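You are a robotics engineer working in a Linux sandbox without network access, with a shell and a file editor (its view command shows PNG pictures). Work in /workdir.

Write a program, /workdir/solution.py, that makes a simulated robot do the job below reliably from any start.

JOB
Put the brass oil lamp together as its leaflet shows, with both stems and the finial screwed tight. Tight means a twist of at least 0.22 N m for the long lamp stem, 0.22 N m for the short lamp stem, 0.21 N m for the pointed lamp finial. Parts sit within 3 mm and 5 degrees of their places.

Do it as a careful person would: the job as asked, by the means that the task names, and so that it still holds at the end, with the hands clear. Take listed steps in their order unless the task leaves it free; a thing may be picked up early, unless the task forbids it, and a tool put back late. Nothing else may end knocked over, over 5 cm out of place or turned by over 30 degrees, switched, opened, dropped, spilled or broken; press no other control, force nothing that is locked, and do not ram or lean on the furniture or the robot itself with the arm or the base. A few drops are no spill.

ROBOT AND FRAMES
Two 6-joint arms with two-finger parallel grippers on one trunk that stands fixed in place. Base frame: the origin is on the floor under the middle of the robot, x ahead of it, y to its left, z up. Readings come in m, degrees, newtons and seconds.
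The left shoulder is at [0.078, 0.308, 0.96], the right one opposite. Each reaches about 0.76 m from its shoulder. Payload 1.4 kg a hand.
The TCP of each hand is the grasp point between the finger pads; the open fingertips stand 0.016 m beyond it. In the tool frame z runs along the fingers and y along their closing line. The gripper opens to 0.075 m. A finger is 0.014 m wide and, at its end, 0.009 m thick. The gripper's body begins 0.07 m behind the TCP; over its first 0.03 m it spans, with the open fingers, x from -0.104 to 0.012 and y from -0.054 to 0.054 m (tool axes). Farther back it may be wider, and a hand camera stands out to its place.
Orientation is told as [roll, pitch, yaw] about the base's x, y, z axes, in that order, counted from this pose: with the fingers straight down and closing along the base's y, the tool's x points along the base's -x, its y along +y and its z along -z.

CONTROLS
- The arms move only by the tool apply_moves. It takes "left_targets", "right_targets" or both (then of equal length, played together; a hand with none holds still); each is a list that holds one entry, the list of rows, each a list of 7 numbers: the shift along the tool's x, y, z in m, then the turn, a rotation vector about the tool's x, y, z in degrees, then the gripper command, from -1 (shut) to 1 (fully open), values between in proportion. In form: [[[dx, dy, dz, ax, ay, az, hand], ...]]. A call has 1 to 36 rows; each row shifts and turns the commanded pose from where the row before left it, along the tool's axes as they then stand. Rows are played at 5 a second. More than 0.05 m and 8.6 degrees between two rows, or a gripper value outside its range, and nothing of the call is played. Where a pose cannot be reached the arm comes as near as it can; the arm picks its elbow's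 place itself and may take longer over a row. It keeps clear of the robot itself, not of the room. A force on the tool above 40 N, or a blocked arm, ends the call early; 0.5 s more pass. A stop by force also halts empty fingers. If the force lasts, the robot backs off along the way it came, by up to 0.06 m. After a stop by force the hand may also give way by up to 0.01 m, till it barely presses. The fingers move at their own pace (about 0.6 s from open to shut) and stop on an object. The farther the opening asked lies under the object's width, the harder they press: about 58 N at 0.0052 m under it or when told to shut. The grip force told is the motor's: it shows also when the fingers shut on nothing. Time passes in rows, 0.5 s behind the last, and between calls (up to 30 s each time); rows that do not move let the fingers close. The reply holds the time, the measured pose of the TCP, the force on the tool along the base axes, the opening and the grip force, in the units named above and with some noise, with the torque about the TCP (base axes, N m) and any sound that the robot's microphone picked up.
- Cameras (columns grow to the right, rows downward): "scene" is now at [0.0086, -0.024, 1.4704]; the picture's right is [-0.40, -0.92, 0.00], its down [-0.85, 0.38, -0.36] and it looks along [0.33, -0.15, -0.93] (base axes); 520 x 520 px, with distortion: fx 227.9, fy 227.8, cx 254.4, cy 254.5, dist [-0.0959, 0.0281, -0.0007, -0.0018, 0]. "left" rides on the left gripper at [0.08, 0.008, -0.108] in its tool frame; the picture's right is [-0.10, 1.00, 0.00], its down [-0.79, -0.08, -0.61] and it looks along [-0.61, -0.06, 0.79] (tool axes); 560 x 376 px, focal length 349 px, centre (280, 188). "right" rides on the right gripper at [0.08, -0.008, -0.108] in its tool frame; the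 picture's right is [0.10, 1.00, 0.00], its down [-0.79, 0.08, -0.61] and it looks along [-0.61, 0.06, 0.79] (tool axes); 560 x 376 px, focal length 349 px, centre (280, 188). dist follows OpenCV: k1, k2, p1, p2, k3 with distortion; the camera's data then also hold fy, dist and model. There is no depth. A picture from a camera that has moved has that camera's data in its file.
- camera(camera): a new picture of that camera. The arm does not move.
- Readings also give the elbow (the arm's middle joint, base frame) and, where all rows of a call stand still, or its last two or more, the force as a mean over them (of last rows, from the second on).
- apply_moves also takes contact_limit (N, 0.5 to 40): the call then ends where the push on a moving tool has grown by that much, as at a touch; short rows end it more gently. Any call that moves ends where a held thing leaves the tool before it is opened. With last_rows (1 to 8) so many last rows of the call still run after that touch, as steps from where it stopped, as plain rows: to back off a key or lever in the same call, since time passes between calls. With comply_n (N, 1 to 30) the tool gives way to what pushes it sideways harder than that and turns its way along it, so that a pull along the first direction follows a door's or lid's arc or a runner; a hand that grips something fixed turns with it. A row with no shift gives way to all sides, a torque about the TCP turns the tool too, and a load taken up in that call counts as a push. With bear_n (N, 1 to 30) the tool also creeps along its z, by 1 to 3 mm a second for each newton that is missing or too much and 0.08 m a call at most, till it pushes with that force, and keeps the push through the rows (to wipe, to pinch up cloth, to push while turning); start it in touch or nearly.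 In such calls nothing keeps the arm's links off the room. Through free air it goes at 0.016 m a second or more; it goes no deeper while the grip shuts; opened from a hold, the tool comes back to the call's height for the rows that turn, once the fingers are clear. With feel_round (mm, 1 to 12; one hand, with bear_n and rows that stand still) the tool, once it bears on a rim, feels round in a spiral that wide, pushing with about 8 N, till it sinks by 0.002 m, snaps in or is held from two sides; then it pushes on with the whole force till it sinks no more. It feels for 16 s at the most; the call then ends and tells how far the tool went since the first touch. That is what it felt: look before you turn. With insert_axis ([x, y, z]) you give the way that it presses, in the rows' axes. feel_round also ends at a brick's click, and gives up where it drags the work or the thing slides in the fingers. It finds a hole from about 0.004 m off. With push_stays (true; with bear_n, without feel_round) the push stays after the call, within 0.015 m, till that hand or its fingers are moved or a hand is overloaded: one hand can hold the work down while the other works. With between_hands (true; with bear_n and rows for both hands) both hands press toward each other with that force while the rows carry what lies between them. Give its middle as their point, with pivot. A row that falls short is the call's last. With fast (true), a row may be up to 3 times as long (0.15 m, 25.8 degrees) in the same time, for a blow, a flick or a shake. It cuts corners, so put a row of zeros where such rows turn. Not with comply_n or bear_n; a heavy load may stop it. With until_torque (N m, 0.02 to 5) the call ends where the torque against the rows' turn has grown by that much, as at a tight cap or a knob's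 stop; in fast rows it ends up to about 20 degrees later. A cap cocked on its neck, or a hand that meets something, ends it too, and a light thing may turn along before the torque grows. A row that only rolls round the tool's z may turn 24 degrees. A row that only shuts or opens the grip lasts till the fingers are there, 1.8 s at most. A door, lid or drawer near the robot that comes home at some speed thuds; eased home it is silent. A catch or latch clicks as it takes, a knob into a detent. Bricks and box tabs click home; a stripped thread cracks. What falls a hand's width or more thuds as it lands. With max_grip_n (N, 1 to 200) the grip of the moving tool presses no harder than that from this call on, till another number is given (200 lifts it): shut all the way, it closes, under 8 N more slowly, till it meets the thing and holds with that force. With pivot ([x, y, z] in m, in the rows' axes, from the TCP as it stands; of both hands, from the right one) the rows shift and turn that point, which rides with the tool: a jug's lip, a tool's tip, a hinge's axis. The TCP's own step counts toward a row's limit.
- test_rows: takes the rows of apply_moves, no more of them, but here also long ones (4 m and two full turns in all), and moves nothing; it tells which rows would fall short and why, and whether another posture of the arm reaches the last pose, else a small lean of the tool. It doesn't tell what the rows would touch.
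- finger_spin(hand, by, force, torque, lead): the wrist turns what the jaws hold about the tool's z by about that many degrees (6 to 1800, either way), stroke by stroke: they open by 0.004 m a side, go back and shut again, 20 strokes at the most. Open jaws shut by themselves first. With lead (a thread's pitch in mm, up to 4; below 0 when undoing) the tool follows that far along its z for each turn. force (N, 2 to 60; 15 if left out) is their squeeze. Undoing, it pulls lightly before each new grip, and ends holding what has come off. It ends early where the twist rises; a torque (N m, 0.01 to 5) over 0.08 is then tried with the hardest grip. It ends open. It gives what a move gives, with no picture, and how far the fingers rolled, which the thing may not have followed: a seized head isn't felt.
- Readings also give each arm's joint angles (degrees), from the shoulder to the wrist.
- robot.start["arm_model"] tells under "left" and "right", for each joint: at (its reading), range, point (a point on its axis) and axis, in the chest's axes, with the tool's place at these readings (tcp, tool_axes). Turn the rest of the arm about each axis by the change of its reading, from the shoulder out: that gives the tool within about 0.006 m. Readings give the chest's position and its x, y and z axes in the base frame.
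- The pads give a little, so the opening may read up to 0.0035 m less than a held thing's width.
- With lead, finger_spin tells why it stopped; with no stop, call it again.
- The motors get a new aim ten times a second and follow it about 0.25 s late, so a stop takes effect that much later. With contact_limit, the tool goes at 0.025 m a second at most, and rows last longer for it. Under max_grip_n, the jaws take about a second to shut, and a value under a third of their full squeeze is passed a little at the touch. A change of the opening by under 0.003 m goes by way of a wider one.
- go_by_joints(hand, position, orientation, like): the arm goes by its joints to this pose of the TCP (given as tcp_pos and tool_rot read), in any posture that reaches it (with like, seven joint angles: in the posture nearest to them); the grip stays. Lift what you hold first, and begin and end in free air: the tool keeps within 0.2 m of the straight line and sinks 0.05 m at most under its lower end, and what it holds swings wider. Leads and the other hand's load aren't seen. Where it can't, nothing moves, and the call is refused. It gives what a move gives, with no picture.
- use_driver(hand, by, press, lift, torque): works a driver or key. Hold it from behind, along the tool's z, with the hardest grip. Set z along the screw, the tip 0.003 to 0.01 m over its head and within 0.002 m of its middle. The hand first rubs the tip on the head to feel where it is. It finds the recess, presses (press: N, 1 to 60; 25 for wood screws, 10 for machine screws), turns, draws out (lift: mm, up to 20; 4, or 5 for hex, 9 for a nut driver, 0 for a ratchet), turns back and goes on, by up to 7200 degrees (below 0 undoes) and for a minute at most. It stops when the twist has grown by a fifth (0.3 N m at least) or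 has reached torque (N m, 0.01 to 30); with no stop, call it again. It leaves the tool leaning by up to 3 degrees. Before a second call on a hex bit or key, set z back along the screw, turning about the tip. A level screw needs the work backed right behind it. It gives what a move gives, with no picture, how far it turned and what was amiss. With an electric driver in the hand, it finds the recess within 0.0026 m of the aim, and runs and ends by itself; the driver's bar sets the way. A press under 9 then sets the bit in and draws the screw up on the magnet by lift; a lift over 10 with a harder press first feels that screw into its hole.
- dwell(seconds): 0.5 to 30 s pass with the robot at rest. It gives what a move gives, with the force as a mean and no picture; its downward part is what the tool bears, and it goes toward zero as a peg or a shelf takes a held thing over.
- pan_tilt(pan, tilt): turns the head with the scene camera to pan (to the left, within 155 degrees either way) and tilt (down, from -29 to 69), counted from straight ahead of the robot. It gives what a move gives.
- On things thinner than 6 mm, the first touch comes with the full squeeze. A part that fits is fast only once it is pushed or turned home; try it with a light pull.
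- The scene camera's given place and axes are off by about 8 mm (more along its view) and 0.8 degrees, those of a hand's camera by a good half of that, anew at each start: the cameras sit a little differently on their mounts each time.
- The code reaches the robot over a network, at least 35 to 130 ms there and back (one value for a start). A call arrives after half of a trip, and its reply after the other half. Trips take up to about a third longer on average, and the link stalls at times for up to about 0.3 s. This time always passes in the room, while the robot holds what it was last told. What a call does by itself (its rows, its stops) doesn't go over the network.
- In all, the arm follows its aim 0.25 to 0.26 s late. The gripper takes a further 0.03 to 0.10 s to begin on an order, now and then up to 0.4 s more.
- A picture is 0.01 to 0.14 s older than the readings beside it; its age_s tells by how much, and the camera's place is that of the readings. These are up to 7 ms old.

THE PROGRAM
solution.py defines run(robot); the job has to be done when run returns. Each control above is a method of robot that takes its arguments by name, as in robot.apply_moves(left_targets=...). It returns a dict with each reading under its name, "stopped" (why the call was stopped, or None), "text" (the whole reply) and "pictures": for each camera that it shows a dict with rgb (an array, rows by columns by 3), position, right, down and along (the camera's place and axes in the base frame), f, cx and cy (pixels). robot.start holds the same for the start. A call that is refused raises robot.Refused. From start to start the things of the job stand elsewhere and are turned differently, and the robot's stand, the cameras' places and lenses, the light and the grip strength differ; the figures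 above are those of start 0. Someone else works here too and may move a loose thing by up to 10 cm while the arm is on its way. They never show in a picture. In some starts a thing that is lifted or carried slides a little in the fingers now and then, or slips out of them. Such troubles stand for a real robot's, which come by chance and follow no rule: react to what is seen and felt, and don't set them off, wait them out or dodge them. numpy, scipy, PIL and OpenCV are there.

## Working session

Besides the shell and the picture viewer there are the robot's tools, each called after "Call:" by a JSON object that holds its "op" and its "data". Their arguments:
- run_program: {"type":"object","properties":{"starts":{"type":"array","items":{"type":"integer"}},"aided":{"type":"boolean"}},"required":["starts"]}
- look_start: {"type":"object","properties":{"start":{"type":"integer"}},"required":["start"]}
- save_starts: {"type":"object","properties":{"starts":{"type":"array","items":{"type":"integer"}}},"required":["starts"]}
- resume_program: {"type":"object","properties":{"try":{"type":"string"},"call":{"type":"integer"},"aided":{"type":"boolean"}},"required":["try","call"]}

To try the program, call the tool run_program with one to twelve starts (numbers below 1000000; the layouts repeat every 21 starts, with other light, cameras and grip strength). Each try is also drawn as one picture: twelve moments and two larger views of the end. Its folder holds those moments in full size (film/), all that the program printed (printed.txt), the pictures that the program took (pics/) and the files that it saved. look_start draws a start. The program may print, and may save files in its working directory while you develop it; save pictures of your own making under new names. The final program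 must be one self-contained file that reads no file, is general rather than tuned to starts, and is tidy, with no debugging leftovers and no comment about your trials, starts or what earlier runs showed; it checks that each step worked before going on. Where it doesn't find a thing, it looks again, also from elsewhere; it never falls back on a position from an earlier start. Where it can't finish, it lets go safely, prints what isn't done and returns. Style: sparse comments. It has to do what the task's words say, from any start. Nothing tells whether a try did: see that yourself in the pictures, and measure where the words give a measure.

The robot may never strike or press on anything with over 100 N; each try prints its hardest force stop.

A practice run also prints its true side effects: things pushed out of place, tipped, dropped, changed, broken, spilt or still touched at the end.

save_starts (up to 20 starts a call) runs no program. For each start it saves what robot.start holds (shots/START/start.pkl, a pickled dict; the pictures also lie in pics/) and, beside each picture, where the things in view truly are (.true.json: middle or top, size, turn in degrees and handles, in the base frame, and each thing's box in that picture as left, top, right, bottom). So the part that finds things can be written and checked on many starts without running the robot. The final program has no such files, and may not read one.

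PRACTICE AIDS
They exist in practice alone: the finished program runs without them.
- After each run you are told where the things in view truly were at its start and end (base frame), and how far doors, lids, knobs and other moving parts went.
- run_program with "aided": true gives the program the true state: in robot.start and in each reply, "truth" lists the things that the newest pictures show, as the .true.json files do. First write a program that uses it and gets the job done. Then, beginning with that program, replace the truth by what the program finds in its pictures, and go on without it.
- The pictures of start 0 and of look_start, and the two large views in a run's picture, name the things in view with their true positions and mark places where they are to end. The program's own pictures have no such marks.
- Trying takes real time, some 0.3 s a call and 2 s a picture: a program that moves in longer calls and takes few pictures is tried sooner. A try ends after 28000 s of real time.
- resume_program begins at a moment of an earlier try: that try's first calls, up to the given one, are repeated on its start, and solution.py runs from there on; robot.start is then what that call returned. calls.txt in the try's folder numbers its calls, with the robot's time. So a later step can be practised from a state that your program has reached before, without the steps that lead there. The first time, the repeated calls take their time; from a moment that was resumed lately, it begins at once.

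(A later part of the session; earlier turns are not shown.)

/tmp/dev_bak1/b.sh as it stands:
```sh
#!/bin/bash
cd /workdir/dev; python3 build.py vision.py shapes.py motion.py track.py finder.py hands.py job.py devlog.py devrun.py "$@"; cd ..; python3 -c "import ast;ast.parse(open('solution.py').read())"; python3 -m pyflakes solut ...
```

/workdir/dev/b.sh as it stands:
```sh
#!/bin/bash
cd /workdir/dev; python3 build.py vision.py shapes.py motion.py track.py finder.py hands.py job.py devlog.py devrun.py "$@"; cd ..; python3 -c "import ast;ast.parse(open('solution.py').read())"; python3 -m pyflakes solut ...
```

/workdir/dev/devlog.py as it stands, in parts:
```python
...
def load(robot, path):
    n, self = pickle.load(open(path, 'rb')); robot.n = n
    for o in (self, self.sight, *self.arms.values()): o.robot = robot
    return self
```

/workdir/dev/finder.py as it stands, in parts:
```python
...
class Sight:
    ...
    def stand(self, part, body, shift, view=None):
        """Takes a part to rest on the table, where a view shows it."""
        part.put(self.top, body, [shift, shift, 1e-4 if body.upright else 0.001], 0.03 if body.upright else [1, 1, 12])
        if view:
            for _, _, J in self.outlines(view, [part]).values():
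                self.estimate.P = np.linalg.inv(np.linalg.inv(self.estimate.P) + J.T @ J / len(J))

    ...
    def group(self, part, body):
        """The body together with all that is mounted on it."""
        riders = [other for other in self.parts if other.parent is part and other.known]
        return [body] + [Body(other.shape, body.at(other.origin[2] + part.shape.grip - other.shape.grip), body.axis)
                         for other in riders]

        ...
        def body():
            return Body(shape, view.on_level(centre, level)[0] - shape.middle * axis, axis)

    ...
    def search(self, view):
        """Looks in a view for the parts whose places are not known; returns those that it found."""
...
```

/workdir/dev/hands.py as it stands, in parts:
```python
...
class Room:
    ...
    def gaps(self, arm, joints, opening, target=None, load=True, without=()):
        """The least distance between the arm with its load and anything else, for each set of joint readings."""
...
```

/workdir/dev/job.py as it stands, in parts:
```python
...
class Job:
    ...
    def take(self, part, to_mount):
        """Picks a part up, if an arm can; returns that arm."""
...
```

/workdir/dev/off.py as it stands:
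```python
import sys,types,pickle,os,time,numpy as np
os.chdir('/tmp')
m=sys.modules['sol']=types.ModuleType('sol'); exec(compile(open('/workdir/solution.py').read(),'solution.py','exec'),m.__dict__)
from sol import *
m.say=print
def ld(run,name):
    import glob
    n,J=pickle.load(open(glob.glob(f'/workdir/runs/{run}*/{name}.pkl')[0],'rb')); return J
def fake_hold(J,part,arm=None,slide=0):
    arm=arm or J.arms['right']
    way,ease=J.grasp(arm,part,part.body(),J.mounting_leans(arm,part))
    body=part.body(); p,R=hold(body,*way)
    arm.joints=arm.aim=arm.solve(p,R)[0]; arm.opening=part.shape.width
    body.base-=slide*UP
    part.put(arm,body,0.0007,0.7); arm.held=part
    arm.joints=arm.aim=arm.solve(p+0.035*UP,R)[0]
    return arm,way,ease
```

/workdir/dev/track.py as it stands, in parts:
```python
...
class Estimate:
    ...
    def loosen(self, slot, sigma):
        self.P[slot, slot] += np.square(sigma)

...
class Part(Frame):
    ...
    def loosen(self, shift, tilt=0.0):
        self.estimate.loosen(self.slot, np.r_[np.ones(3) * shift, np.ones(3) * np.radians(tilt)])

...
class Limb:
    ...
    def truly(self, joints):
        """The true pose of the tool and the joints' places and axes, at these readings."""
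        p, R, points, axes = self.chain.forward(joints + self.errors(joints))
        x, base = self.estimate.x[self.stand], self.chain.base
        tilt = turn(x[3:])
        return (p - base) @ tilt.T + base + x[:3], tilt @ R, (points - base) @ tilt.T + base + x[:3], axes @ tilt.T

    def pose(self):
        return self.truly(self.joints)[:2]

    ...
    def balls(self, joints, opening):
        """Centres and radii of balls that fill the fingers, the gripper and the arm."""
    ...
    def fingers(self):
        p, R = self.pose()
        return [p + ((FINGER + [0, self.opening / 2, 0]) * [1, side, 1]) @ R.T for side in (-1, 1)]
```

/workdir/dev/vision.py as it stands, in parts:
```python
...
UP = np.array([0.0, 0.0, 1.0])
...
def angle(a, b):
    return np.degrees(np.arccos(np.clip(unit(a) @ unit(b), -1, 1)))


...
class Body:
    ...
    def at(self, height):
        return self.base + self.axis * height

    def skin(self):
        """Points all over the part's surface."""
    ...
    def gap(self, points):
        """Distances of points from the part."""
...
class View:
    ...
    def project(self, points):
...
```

View /workdir/dev/v.png

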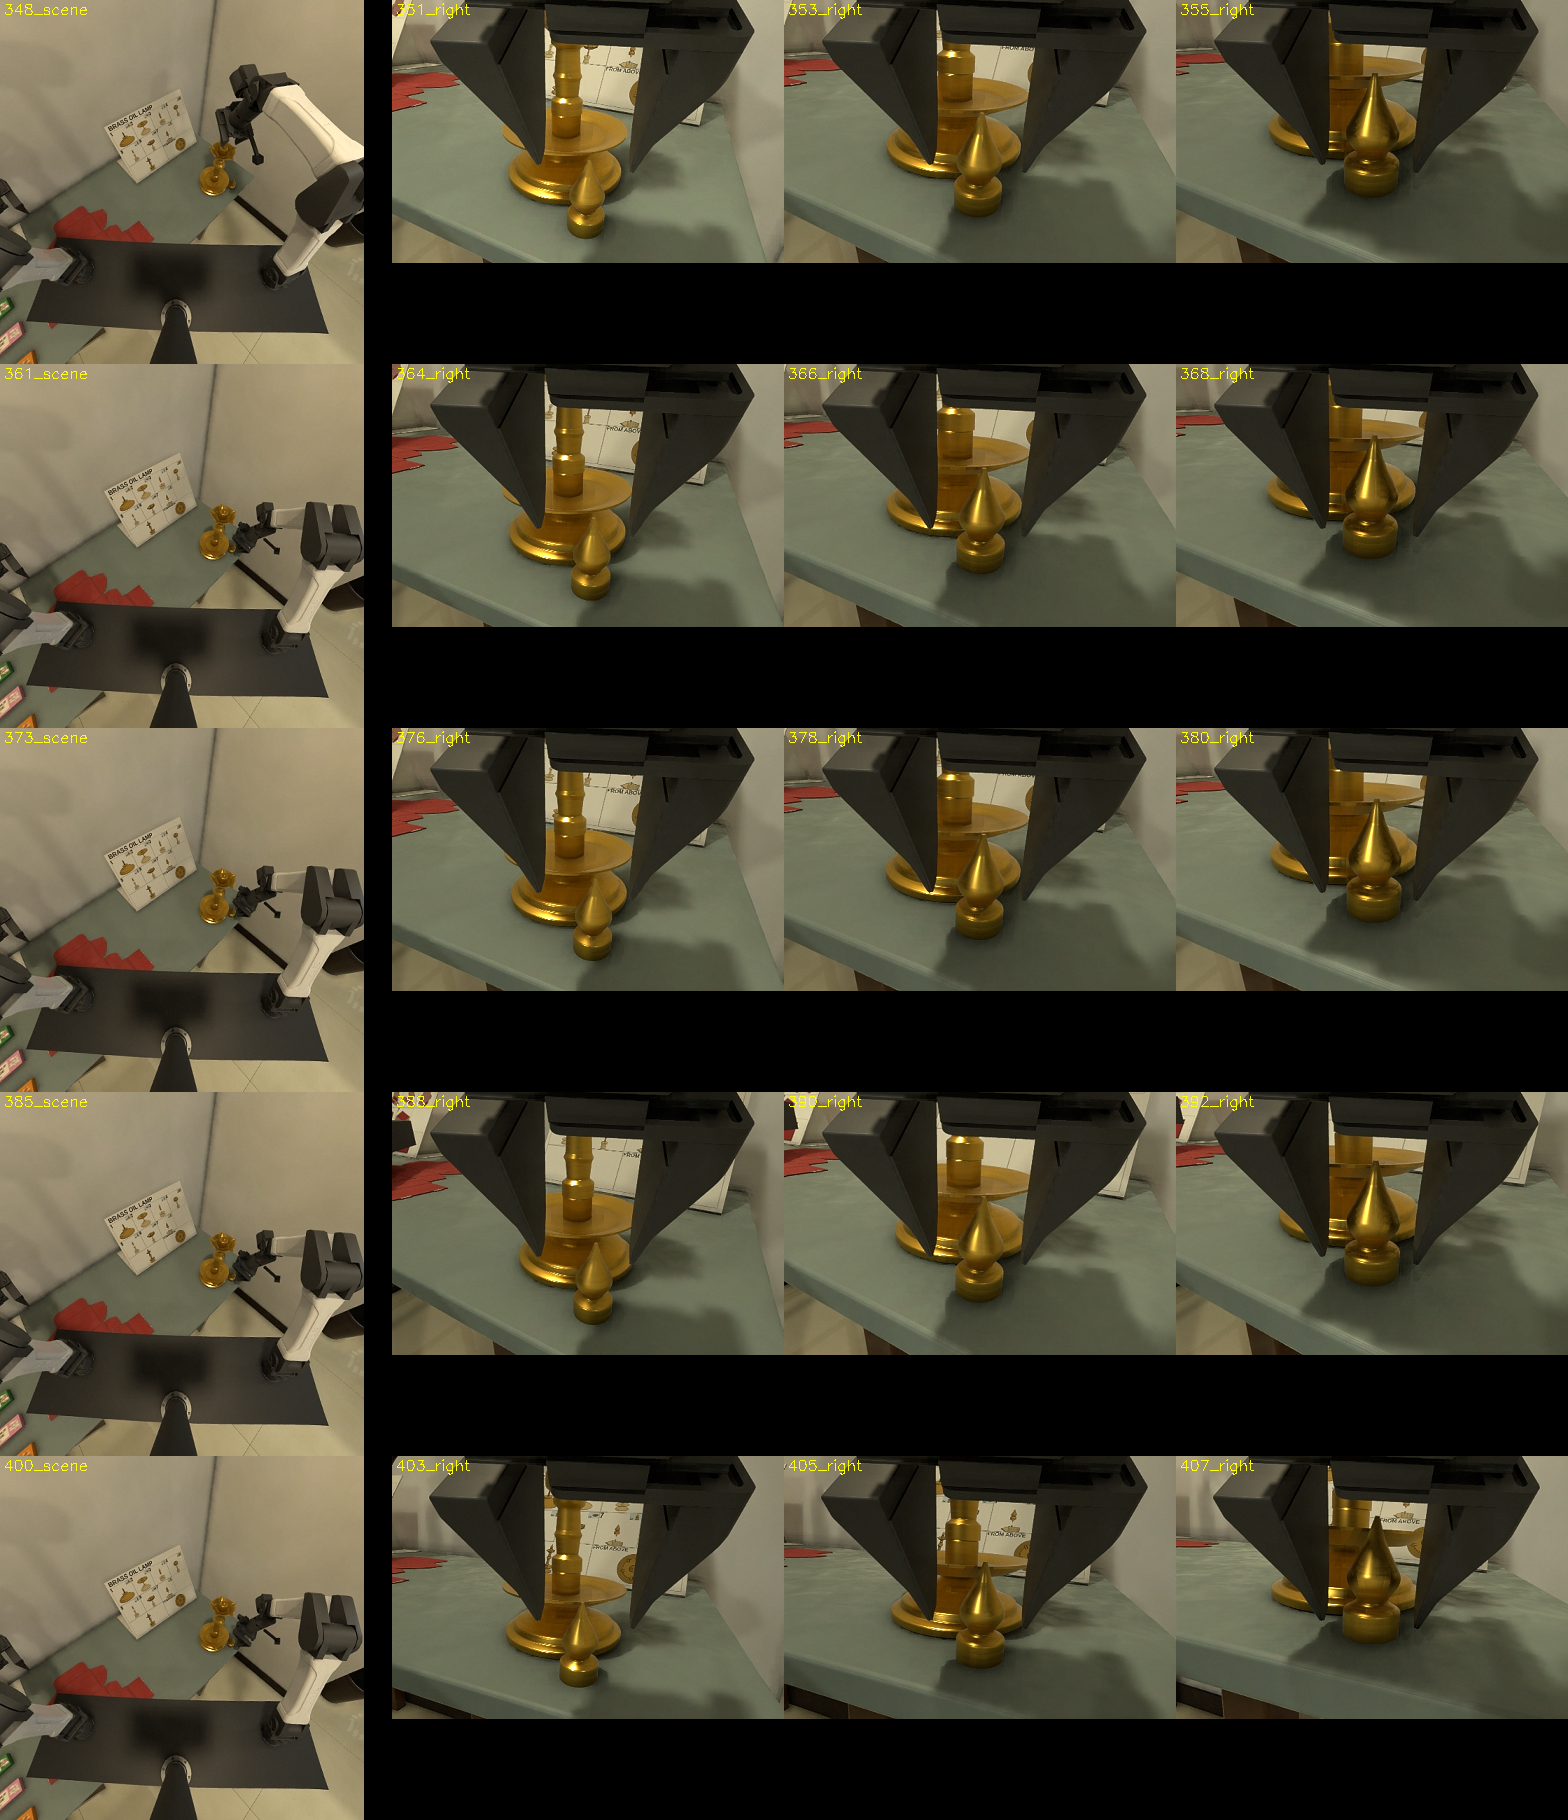

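```bash
cd /workdir; cat > solution.py <<'EOF'
def run(robot):
    print(robot.start['text'][:1200])
    robot.camera(camera='right')
EOF
```

```text
(no output)
```

Call:
{"op": "resume_program", "data": {"try": "031_start105", "call": 321}}

```text
start 105: the program ran to its end; ended at 569 s after 1 calls; force stops 0; side effects: bl bead was dropped, not set down; bl short was dropped, not set down; picture: runs/033_start105/film.png
truly, at the start (base frame, m): lamp foot middle [0.428, -0.098, 0.773], turned -47.0 degrees; round drip dish middle [0.667, -0.116, 0.744], turned -44.0 degrees; ribbed lamp bead middle [0.567, 0.025, 0.745], turned 0.0 degrees; spouted oil dish middle [0.574, -0.291, 0.745], turned -67.0 degrees; long lamp stem middle [0.349, 0.032, 0.79], turned 133.0 degrees; short lamp stem middle [0.3, -0.039, 0.777], turned -137.0 degrees; pointed lamp finial middle [0.468, -0.249, 0.762], turned 125.0 degrees; red sweet box right inner wall middle [0.221, 0.161, 0.731], turned to 0.0 degrees (shut 90.0, open 0.0); red sweet box right wall top middle [0.196, 0.186, 0.731], turned to 0.0 degrees (shut 90.0, open 0.0); red sweet box right outer wall middle [0.17, 0.211, 0.731], turned to -0.0 degrees (shut 90.0, open 0.0); red sweet box right back ear middle [0.227, 0.282, 0.731], turned to 0.0 degrees (shut 90.0, open 0.0); red sweet box right lid wing middle [0.285, 0.354, 0.731], turned to 0.0 degrees (shut 90.0, open 0.0); leaflet middle [0.682, 0.131, 0.863], turned -46.0 degrees; red sweet box back wall middle [0.146, 0.365, 0.731], turned to -0.0 degrees (shut 90.0, open 0.0); red sweet box lid middle [0.21, 0.429, 0.731], turned to -0.0 degrees (shut 90.0, open 0.0)
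truly, at the end (base frame, m): lamp foot middle [0.478, -0.158, 0.773], turned -47.0 degrees; round drip dish middle [0.477, -0.158, 0.79], turned -47.0 degrees; ribbed lamp bead middle [0.653, -0.037, 0.745], turned -26.0 degrees; spouted oil dish middle [0.574, -0.291, 0.745], turned -67.0 degrees; long lamp stem middle [0.478, -0.158, 0.864], turned -100.0 degrees; short lamp stem middle [0.547, -0.01, 0.747], turned -30.0 degrees; pointed lamp finial middle [0.468, -0.249, 0.762], turned 125.0 degrees; red sweet box left lid wing middle [0.135, 0.504, 0.731], turned to 0.0 degrees (shut 90.0, open 0.0); red sweet box lid middle [0.21, 0.429, 0.731], turned to -0.0 degrees (shut 90.0, open 0.0); red sweet box tuck flap middle [0.271, 0.49, 0.731], turned to -0.0 degrees (shut 90.0, open 0.0); red sweet box back wall middle [0.146, 0.365, 0.731], turned to -0.0 degrees (shut 90.0, open 0.0); red sweet box right lid wing middle [0.285, 0.354, 0.731], turned to 0.0 degrees (shut 90.0, open 0.0); red sweet box right back ear middle [0.227, 0.282, 0.731], turned to 0.0 degrees (shut 90.0, open 0.0); red sweet box left inner wall middle [-0.058, 0.44, 0.731], turned to 0.0 degrees (shut 90.0, open 0.0); fennel candy box middle [-0.078, 0.622, 0.739], turned -40.0 degrees; leaflet middle [0.024, 0.809, 0.863], turned -45.0 degrees
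truly, parts that move: red sweet box right inner wall turns from 90 (shut) to 0 (open) degrees: 0 at the start, 0 to 0 on the way, 0 at the end; red sweet box right wall top turns from 90 (shut) to 0 (open) degrees: 0 at the start, 0 to 0 on the way, 0 at the end; red sweet box right outer wall turns from 90 (shut) to 0 (open) degrees: -0 at the start, -0 to -0 on the way, -0 at the end; red sweet box right back ear turns from 90 (shut) to 0 (open) degrees: 0 at the start, 0 to 0 on the way, 0 at the end; red sweet box right lid wing turns from 90 (shut) to 0 (open) degrees: 0 at the start, 0 to 0 on the way, 0 at the end; red sweet box back wall turns from 90 (shut) to 0 (open) degrees: -0 at the start, -0 to -0 on the way, -0 at the end; red sweet box lid turns from 90 (shut) to 0 (open) degrees: -0 at the start, -0 to -0 on the way, -0 at the end; red sweet box left lid wing turns from 90 (shut) to 0 (open) degrees: 0 at the start, 0 to 0 on the way, 0 at the end
time_s: 568.9
left_tcp_pos: [0.1806, 0.4923, 0.9834]
left_tool_rot: [0.2, -11.0, 49.9]
left_force: [0.7, 0.0, -0.8]
left_moment: [0.0, -0.01, -0.03]
left_opening: 0.0749
left_grasp_force: 0.1
left_joint angles: [-57.4, -10.4, 0.0, 112.4, 67.1, 88.7, -7.4]
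left_elbow: [0.0427, 0.2763, 1.2222]
right_tcp_pos: [0.3777, -0.2927, 0.7718]
right_tool_rot: [-9.2, -29.2, 17.2]
right_force: [-2.7, -0.2, 1.8]
right_moment: [0.04, -0.04, -0.02]
right_opening: 0.0502
right_grasp_force: 0.0
right_joint angles: [4.3, 17.0, 0.0, 144.1, -11.4, 92.8, -11.2]
right_elbow: [0.1583, -0.2936, 1.2139]
right joints allow a turn about the tool's z of: [140.0, -110.0]
chest position: [-0.0, -0.0, 0.9601]
chest axes: [[1.0, 0.0, 0.0], [0.0, 1.0, 0.0], [0.0, 0.0, 1.0]]
head pan, tilt: [1.9, 57.7]
```

```bash
cd /workdir/dev; ./b.sh; cat > s3.py <<'EOF'
import sys,glob,re,pickle,numpy as np
np.set_printoptions(precision=1,suppress=True,linewidth=200)
for d in sorted(sum((glob.glob(f'/workdir/runs/{a}*') for a in sys.argv[2:]),[])):
    L=open(d+'/log.txt').read().split('\n'); calls=pickle.load(open(d+'/calls.pkl','rb'))
    for i,l in enumerate(L):
        if l.startswith('pick '+sys.argv[1]):
            arm='left' if 'left' in l else 'right'
            sh=next((x for x in L[i:i+14] if ' shut t=' in x),None)
            if not sh: print(d[-12:],'no shut'); continue
            n=int(sh[1:sh.index(']')]); k=n-1
            while calls[k][0]!='camera': k-=1
            print(d[-12:],re.sub(r'np.int64|[(),]','',l[-40:])[-16:],' Fz',[round(c[2][arm+'_force'][2]) for c in calls[k-1:n] if c[0]!='camera'],'|F|',max(round(np.linalg.norm(c[2][arm+'_force'])) for c in calls[k-1:n] if c[0]!='camera'),'dz',[round((c[2][arm+'_tcp_pos'][2]-calls[k-1][2][arm+'_tcp_pos'][2])*1000,1) for c in calls[k+1:n]], re.search(r'tcp .*?\] aim- .*?\]',sh).group(0), L[L.index(sh)+1].strip()[:40])
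EOF
python3 s3.py finial 028 029 030 032
```

```text
/028_start12 inial right 0 25  Fz [2, 0, 0, 0] |F| 7 dz [-1.9, -2.3, -4.2] tcp [545.2  11.9 750.2] aim- [0.3 0.7 1.8] in hand [-4.  -0.  -0.1] lean 25.0 side 
/028_start13 ial right -35 35  Fz [1, 3] |F| 9 dz [0.0] tcp [571.9  -8.7 752.2] aim- [ 0.8 -1.1 -0.1] in hand [-3.5  0.   2.6] lean 35.1 side 
/028_start16 inial right 0 30  Fz [2, 0, -1, -2, 0] |F| 4 dz [1.0, -0.7, -0.5, -0.1] tcp [358.5 -58.2 748.3] aim- [ 0.2 -0.2  0.3] in hand [-2.7  0.   1.3] lean 30.1 side 
s/028_start8 inial right 0 25  Fz [1, 2, 2] |F| 5 dz [-2.3, -1.4] tcp [350.6  50.9 749.9] aim- [-1.1 -1.9 -0.4] in hand [-0.6  0.   0.7] lean 25.3 side 
s/028_start9 ial right -45 30  Fz [3, 5, 6, 6, 6, 6] |F| 9 dz [0.3, -0.5, -1.5, -2.0, -2.0] tcp [550.5 -87.8 757.9] aim- [ 0.8 -0.4 -0.4] in hand [-3.1 -0.   2.2] lean 29.9 side 
/029_start10 ial right -10 30  Fz [3, 2] |F| 5 dz [-0.2] tcp [383.3  25.3 751.9] aim- [ 0.1 -0.7  0.2] in hand [-3.   0.   1.6] lean 29.8 side 
/029_start14 inial right 0 30  Fz [1, 0, -2, -1, -2, 0] |F| 6 dz [0.7, -0.6, -0.5, 0.3, 1.4] tcp [422.4  95.6 748.1] aim- [-1.  -0.7 -0.4] in hand [-1.3 -0.   1.3] lean 30.0 side 
/029_start14 inial right 0 30  Fz [3, 3, 1, 2, -1] |F| 6 dz [-1.6, -1.9, -1.7, -1.5] tcp [449.2 -80.3 746.4] aim- [-1.2  3.1  0.7] in hand [-3.4  0.   1.1] lean 29.4 side 
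/029_start15 inial right 0 35  Fz [2, 0] |F| 4 dz [-0.4] tcp [465.9 -53.6 748.1] aim- [-0.6 -0.3 -0.3] in hand [-2.2  0.   1.4] lean 35.0 side 
/029_start17 inial right 0 25  Fz [2, 3, 3] |F| 6 dz [-1.2, -1.1] tcp [395.2  55.  751.1] aim- [-1.5  0.   0.8] in hand [-2.1  0.   0.1] lean 25.1 side 
/029_start19 inial right 5 25  Fz [2, -2, 0] |F| 4 dz [0.8, 0.9] tcp [ 310.5 -109.6  753.5] aim- [-1.  -0.8  0.5] in hand [-1.8  0.   0.2] lean 25.1 side 
/029_start20 inial right 0 30  Fz [1, 0, -1] |F| 9 dz [-2.3, -3.9] tcp [510.   75.4 754.7] aim- [1.3 1.5 1.5] in hand [-5.1  0.   1.1] lean 29.2 side 
s/029_start3 ial right -20 30  Fz [3, 7, 9, 10, 11, 12] |F| 14 dz [-0.9, -2.1, -3.2, -3.0, -3.1] tcp [562.1 -10.4 754.3] aim- [-2.  -1.4 -2.8] in hand [ 0.7 -0.   2.8] lean 30.2 side 
s/029_start4 inial right 0 25  Fz [1, 1, -1, 0, 1] |F| 5 dz [1.8, 0.1, 1.8, 1.3] tcp [480.1 -42.1 757.5] aim- [-0.5 -0.2  0.1] in hand [-2.3  0.   0.9] lean 25.1 side 
/030_start21 inial right 0 25  Fz [3, 1, 1] |F| 6 dz [-0.4, 0.3] tcp [ 462.1 -248.8  752.9] aim- [-0.9 -0.8  0. ] in hand [-1.8  0.   0.8] lean 25.1 side 
/030_start22 inial right 0 25  Fz [2, 2, 1] |F| 5 dz [-1.0, -1.4] tcp [385.9  12.1 756.1] aim- [-0.  -1.1  0.3] in hand [-2.2 -0.   0.6] lean 25.0 side 
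/030_start23 inial right 0 30  Fz [3, 1, 0] |F| 6 dz [0.1, 0.2] tcp [326.   58.  750.9] aim- [ 0.2 -0.6  0.1] in hand [-2.3  0.   1.2] lean 30.4 side 
/030_start26 inial right 0 30  Fz [1, 0, -1, -1, -2, 0] |F| 5 dz [-2.4, -2.3, 0.9, 1.5, 1.0] tcp [533.6   7.4 755.1] aim- [ 0.1 -0.1 -0.9] in hand [-2.2  0.   2.3] lean 29.9 side 
/030_start26 l right 0 50 180  Fz [2, 1, 0, 2] |F| 9 dz [-0.4, -1.6, -2.1] tcp [503.   91.5 755.4] aim- [ 0.6 -0.1  1.4] in hand [ 3.4 -0.   5.2] lean -50.6 side
/030_start26 inial right 0 30  Fz [1, 0, 1] |F| 7 dz [-1.9, -2.9] tcp [497.4  69.2 752. ] aim- [1.8 0.3 2.2] in hand [-5.   0.   0.4] lean 30.0 side 
/030_start27 inial right 0 30  Fz [3, 0, -1, 0] |F| 3 dz [0.8, 0.5, 0.2] tcp [ 333.9 -128.8  754. ] aim- [-0.8  0.1  0.2] in hand [-2.2  0.   1. ] lean 30.2 side 
/030_start28 inial right 0 50  Fz [2, 3, 3, 0] |F| 12 dz [-0.6, 0.0, -1.4] tcp [423.1 266.4 754. ] aim- [1.2 0.3 0.7] in hand [-3.1 -0.   2.5] lean 49.7 side 
/030_start32 inial right 0 30  Fz [1, 0, 2] |F| 5 dz [-1.8, -2.0] tcp [ 503.8 -159.   753.5] aim- [0.7 0.1 1. ] in hand [-3.7  0.   1. ] lean 29.8 side 
/030_start35 inial right 0 30  Fz [2, 1, 1] |F| 9 dz [-1.0, -1.3] tcp [420.7  94.9 752.2] aim- [-1.2 -2.2 -0. ] in hand [-0.4  0.   0.3] lean 30.3 side 
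/030_start36 inial right 0 35  Fz [2, 3, 2] |F| 6 dz [-1.2, -1.3] tcp [464.5 -45.9 750. ] aim- [ 0.1 -0.8 -0.8] in hand [-1.7  0.   2.2] lean 35.0 side 
/030_start36 inial right 0 35  Fz [1, 0, 0, -3, -2, 0] |F| 5 dz [0.7, -1.8, -0.5, -1.3, -1.1] tcp [456.4 -50.6 749. ] aim- [ 0.3 -0.3  0.3] in hand [-2.7  0.   1.6] lean 35.1 side 
/030_start39 inial right 0 45  Fz [3, 4] |F| 5 dz [0.2] tcp [416.2 -57.2 750.8] aim- [-1.3 -0.  -0.5] in hand [-0.9 -0.   1.8] lean 45.3 side 
032_start105 inial right 0 25  Fz [2, -2, -3, -3, 0] |F| 4 dz [-0.5, -1.1, -0.3, 0.2] tcp [ 461.4 -246.9  754.1] aim- [-0.1  0.5  0.3] in hand [-2.9 -0.   1. ] lean 25.1 side 
032_start107 inial right 0 30  Fz [4, 1, 1, 1] |F| 5 dz [-0.9, -2.0, -2.3] tcp [321.1  67.8 758.3] aim- [-0.1 -1.6  0.1] in hand [-1.5  0.   0.8] lean 30.2 side 
032_start109 inial right 0 30  Fz [3, 3] |F| 8 dz [0.3] tcp [477.4 -38.4 755.4] aim- [ 0.3 -1.3 -0.3] in hand [-1.9 -0.   1.8] lean 30.0 side 
```

```bash
cd /workdir/dev; cat >> off.py <<'EOF'
import json,glob
from PIL import Image
class Pics:
    n=0; truth={}
    def __init__(s,run): s.d=glob.glob(f'/workdir/runs/{run}*/pics')[0]
    def pic(s,k):
        f=glob.glob(f'{s.d}/{k:03d}_*.png')[0]; j=json.load(open(f[:-3]+'json')); j['rgb']=np.array(Image.open(f).convert('RGB')); return f.split('_')[-1][:-4],j
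    def camera(s,camera):
        name,j=s.pic(s.n); assert name==camera; return {'pictures':{name:j}}
    def look(s,J,k):
        s.n=k; J.robot=J.sight.robot=s; return J.sight.look(s.pic(k)[0])
EOF
cat > t21.py <<'EOF'
from off import *
J=ld('032_start105','finial'); S=J.sight; r=Pics('031_start105'); arm=J.arms['right']; fin=J.parts[6]
print(r.pic(351)[1].keys())
b=J.foot.body(); b.base+=[0.051,-0.059,0]; S.stand(J.foot,b,0.003); arm.opening=0.0505
for k in (348,351,353,355,361,364,366,368,376,378,380,388,390,392,403,405,407):
    fin.loosen([0.002,0.002,0]); r.look(J,k); p,R=arm.pose()
    print('   tcp-fin',(p-fin.body().at(fin.shape.grip))*1000,'lean %.0f'%angle(R[:,2],-UP),'tips',[(f[:,2].min()-S.table).round(4).item() for f in arm.fingers()],'gap %.1f'%(1000*J.room.gaps(arm,arm.joints,arm.opening,fin)),np.degrees(arm.joints))
print(np.degrees(arm.chain.low),np.degrees(arm.chain.high))
EOF
python3 t21.py
```

```text
dict_keys(['position', 'right', 'down', 'along', 'f', 'cx', 'cy', 'age_s', 'rgb'])
[348] look scene [-0.7  1.2  0. ] [-0.   0.   0.1] lamp 0.84/28 drip 0.87/51 bead 0.94/12 fini 0.84/18 
   tcp-fin [-63.3 141.6 296.3] lean 27 tips [0.3012, 0.3018] gap 52.5 [28.9 13.3 61.6 77.6 -0.2  2.2]
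[351] look right [ 0.5 -0.9  0.2] [-0.1 -0.  -0.2] lamp 0.85/128 drip 0.88/143 long 0.86/64 fini 0.93/70 
   tcp-fin [-21.5 -43.1  79.8] lean 30 tips [0.085, 0.0848] gap 37.2 [ -5.1  25.4  95.5  46.3  28.3 -67. ]
[353] look right [ 0.1 -1.   0.3] [-0.  -0.1 -0.1] lamp 0.76/149 drip 0.92/124 long 0.98/11 fini 0.84/87 
   tcp-fin [ -8.8 -17.3  31.5] lean 30 tips [0.0367, 0.0366] gap 26.0 [ -1.1  33.3  96.4  35.8  27.7 -63.2]
[355] look right [ 0.7 -1.3  1.1] [ 0.  -0.2 -0.2] lamp 0.69/128 drip 0.58/25 fini 0.84/96 
   tcp-fin [-3.4 -4.2  5.8] lean 30 tips [0.0106, 0.0113] gap 9.6 [  0.9  38.3  95.4  31.6  27.5 -60.7]
[361] look scene [0.2 0.  0.1] [-0.  0. -0.] lamp 0.83/28 drip 0.89/33 bead 0.84/11 oil  0.85/38 
   tcp-fin [-3.4 -4.3  5.8] lean 30 tips [0.0106, 0.0113] gap 9.6 [  0.9  38.3  95.4  31.6  27.5 -60.7]
[364] look right [-0.1  0.5 -0.5] [-0.   0.1  0. ] lamp 0.85/130 drip 0.88/117 long 0.87/54 fini 0.91/76 
   tcp-fin [-21.8 -36.1  70.8] lean 30 tips [0.0757, 0.0761] gap 38.8 [ -4.2  26.4  96.2  44.5  28.1 -65.5]
[366] look right [-0.1 -0.9  0.1] [ 0.  -0.  -0.1] lamp 0.74/141 drip 0.92/126 long 0.98/8 fini 0.87/88 
   tcp-fin [-10.3 -17.2  26.5] lean 30 tips [0.0315, 0.0318] gap 26.2 [ -0.9  33.9  96.7  35.   27.4 -62.4]
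[368] look right [ 0.8 -1.3  1.1] [ 0.  -0.2 -0.2] lamp 0.67/124 drip 0.58/26 fini 0.86/97 
   tcp-fin [-3.5 -5.9  5.2] lean 30 tips [0.0103, 0.0104] gap 10.4 [  0.9  37.9  96.4  30.2  27.1 -60.2]
[376] look right [-0.2  0.3 -0.4] [-0.1  0.1  0. ] lamp 0.86/118 drip 0.89/100 long 0.84/53 fini 0.92/75 
   tcp-fin [-23.7 -37.7  69.9] lean 29 tips [0.0747, 0.0754] gap 40.8 [ -4.4  26.4  96.3  44.8  28.  -65.7]
[378] look right [-0.1 -1.   0.1] [-0.  -0.  -0.2] lamp 0.77/141 drip 0.92/129 long 0.98/9 fini 0.85/89 
   tcp-fin [-10.1 -17.5  27.8] lean 30 tips [0.033, 0.0329] gap 26.4 [ -1.1  33.4  97.4  34.3  27.7 -62.2]
[380] look right [ 0.3 -1.4  0.9] [ 0.  -0.1 -0.2] lamp 0.67/123 drip 0.59/24 fini 0.84/98 
   tcp-fin [-5.1 -5.   4.9] lean 30 tips [0.0094, 0.0106] gap 9.6 [  1.   38.4  95.3  32.   27.2 -60.2]
[388] look right [-0.2  0.5 -0.5] [-0.1  0.1  0.1] lamp 0.85/95 drip 0.90/88 long 0.89/52 fini 0.90/74 
   tcp-fin [-20.5 -38.8  69.7] lean 29 tips [0.0745, 0.075] gap 42.0 [ -4.6  28.3  93.3  48.6  28.7 -71.6]
[390] look right [-0.  -0.7 -0.1] [-0.1 -0.  -0.1] lamp 0.69/124 drip 0.91/114 long 0.91/17 fini 0.86/83 
   tcp-fin [ -8.4 -18.3  26.8] lean 30 tips [0.032, 0.0319] gap 29.2 [ -1.3  34.9  94.7  38.3  28.7 -68.4]
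[392] look right [ 0.5 -0.8  1.2] [ 0.  -0.2  0. ] lamp 0.55/94 drip 0.60/26 fini 0.88/93 
   tcp-fin [-3.5 -5.   4. ] lean 30 tips [0.0088, 0.0094] gap 9.0 [  0.6  39.5  93.6  34.5  28.9 -66. ]
      shaken
[403] look right [ 0.6  0.4 -0.6] [-0.   0.   0.3] lamp 0.79/163 drip 0.91/168 long 0.88/73 fini 0.89/60 
   tcp-fin [-23.8 -51.2  61.6] lean 39 tips [0.067, 0.0671] gap 63.0 [ -9.8  23.1 107.1  32.3  36.5 -64. ]
[405] look right [ 0.1 -0.6  0.1] [-0.  -0.  -0.1] lamp 0.78/131 drip 0.71/123 long 0.68/37 fini 0.86/76 
   tcp-fin [-14.5 -20.2  24.8] lean 40 tips [0.0302, 0.0303] gap 30.8 [ -4.4  29.4 109.6  19.3  35.5 -57.4]
[407] look right [ 0.2 -0.6  0. ] [-0.1 -0.1  0. ] lamp 0.71/99 drip 0.74/79 fini 0.94/103 
   tcp-fin [-3.5 -3.3 -0.8] lean 40 tips [0.0045, 0.0047] gap 5.1 [ -1.5  35.3 107.8  13.4  34.4 -54.1]
[-148.   -88.   -11.8  -74.2  -88.  -118. ] [173.  118.  161.2 101.8  88.  118. ]
```

```bash
cd /workdir/dev; cat > t22.py <<'EOF'
from off import *
m.say=lambda *a:None
J=ld('032_start105','finial'); S=J.sight; r=Pics('031_start105'); arm=J.arms['right']; fin=J.parts[6]
b=J.foot.body(); b.base+=[0.051,-0.059,0]; S.stand(J.foot,b,0.003); arm.opening=0.0505
ims=[]
for k in (348,351,353,355,364):
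    fin.loosen([0.002,0.002,0]); r.look(J,k)
    if k==355:
        c,rad=arm.balls(arm.joints,arm.opening); p,R=arm.pose()
        for part in J.parts[:6]:
            g=part.body().gap(c)-rad; i=g.argmin(); sk=(part.body().skin()-p)@R; j=np.linalg.norm(part.body().skin()-c[i],axis=1).argmin()
            print(part.shape.name,'ball',i,len(c),(c[i]-p)@R*1000,'gap %.1f'%(g[i]*1000),'nearest in tool',sk[j]*1000)
        print('joints pts in tool',(arm.truly(arm.joints)[2]-p)@R*1000)
r.n=361; v=S.take('scene'); im=np.clip(v.rgb[:,:,::-1]*1.8,0,255).astype(np.uint8)
z=5; im=cv2.resize(im,None,fx=z,fy=z,interpolation=cv2.INTER_CUBIC); im2=im.copy()
c,rad=arm.balls(arm.joints,arm.opening)
for px,ra,d in zip(v.project(c),rad,(c-v.eye)@v.R[:,2]): cv2.circle(im2,(int((px[0]+.5)*z),int((px[1]+.5)*z)),int(z*v.f*ra/d),(0,255,0),1)
cv2.imwrite('/workdir/dev/v.png',np.hstack([i[170*z:330*z,280*z:450*z] for i in (im,im2)]))
EOF
python3 t22.py; ls ../runs/031_start105/film
```

```text
lamp foot ball 1 54 [-4.  27.8 11. ] gap 15.9 nearest in tool [-12.2  34.5  29.7]
drip dish ball 9 54 [-26.   33.3 -31. ] gap 9.6 nearest in tool [-35.2  30.9 -15.9]
long stem ball 30 54 [-88.  38. -80.] gap 20.8 nearest in tool [-125.1   37.9  -67.5]
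bead ball 30 54 [-88.  38. -80.] gap 17.0 nearest in tool [-124.1   33.8  -83.6]
short stem ball 30 54 [-88.  38. -80.] gap 39.0 nearest in tool [-142.9   38.2  -97.4]
oil dish ball 44 54 [ -78.   -55.4 -166.3] gap 50.9 nearest in tool [-156.2   -5.2 -167. ]
joints pts in tool [[  95.7  339.6 -283.1]
 [  87.3  321.9 -278.9]
 [ -83.9  182.  -423.2]
 [ -72.3   17.4 -232.4]
 [ -44.     0.  -166.3]
 [ -44.     0.  -166.3]]
00_0s.png
01_56s.png
02_85s.png
03_137s.png
04_225s.png
05_288s.png
06_423s.png
07_530s.png
08_585s.png
09_693s.png
10_814s.png
11_972s.png
```

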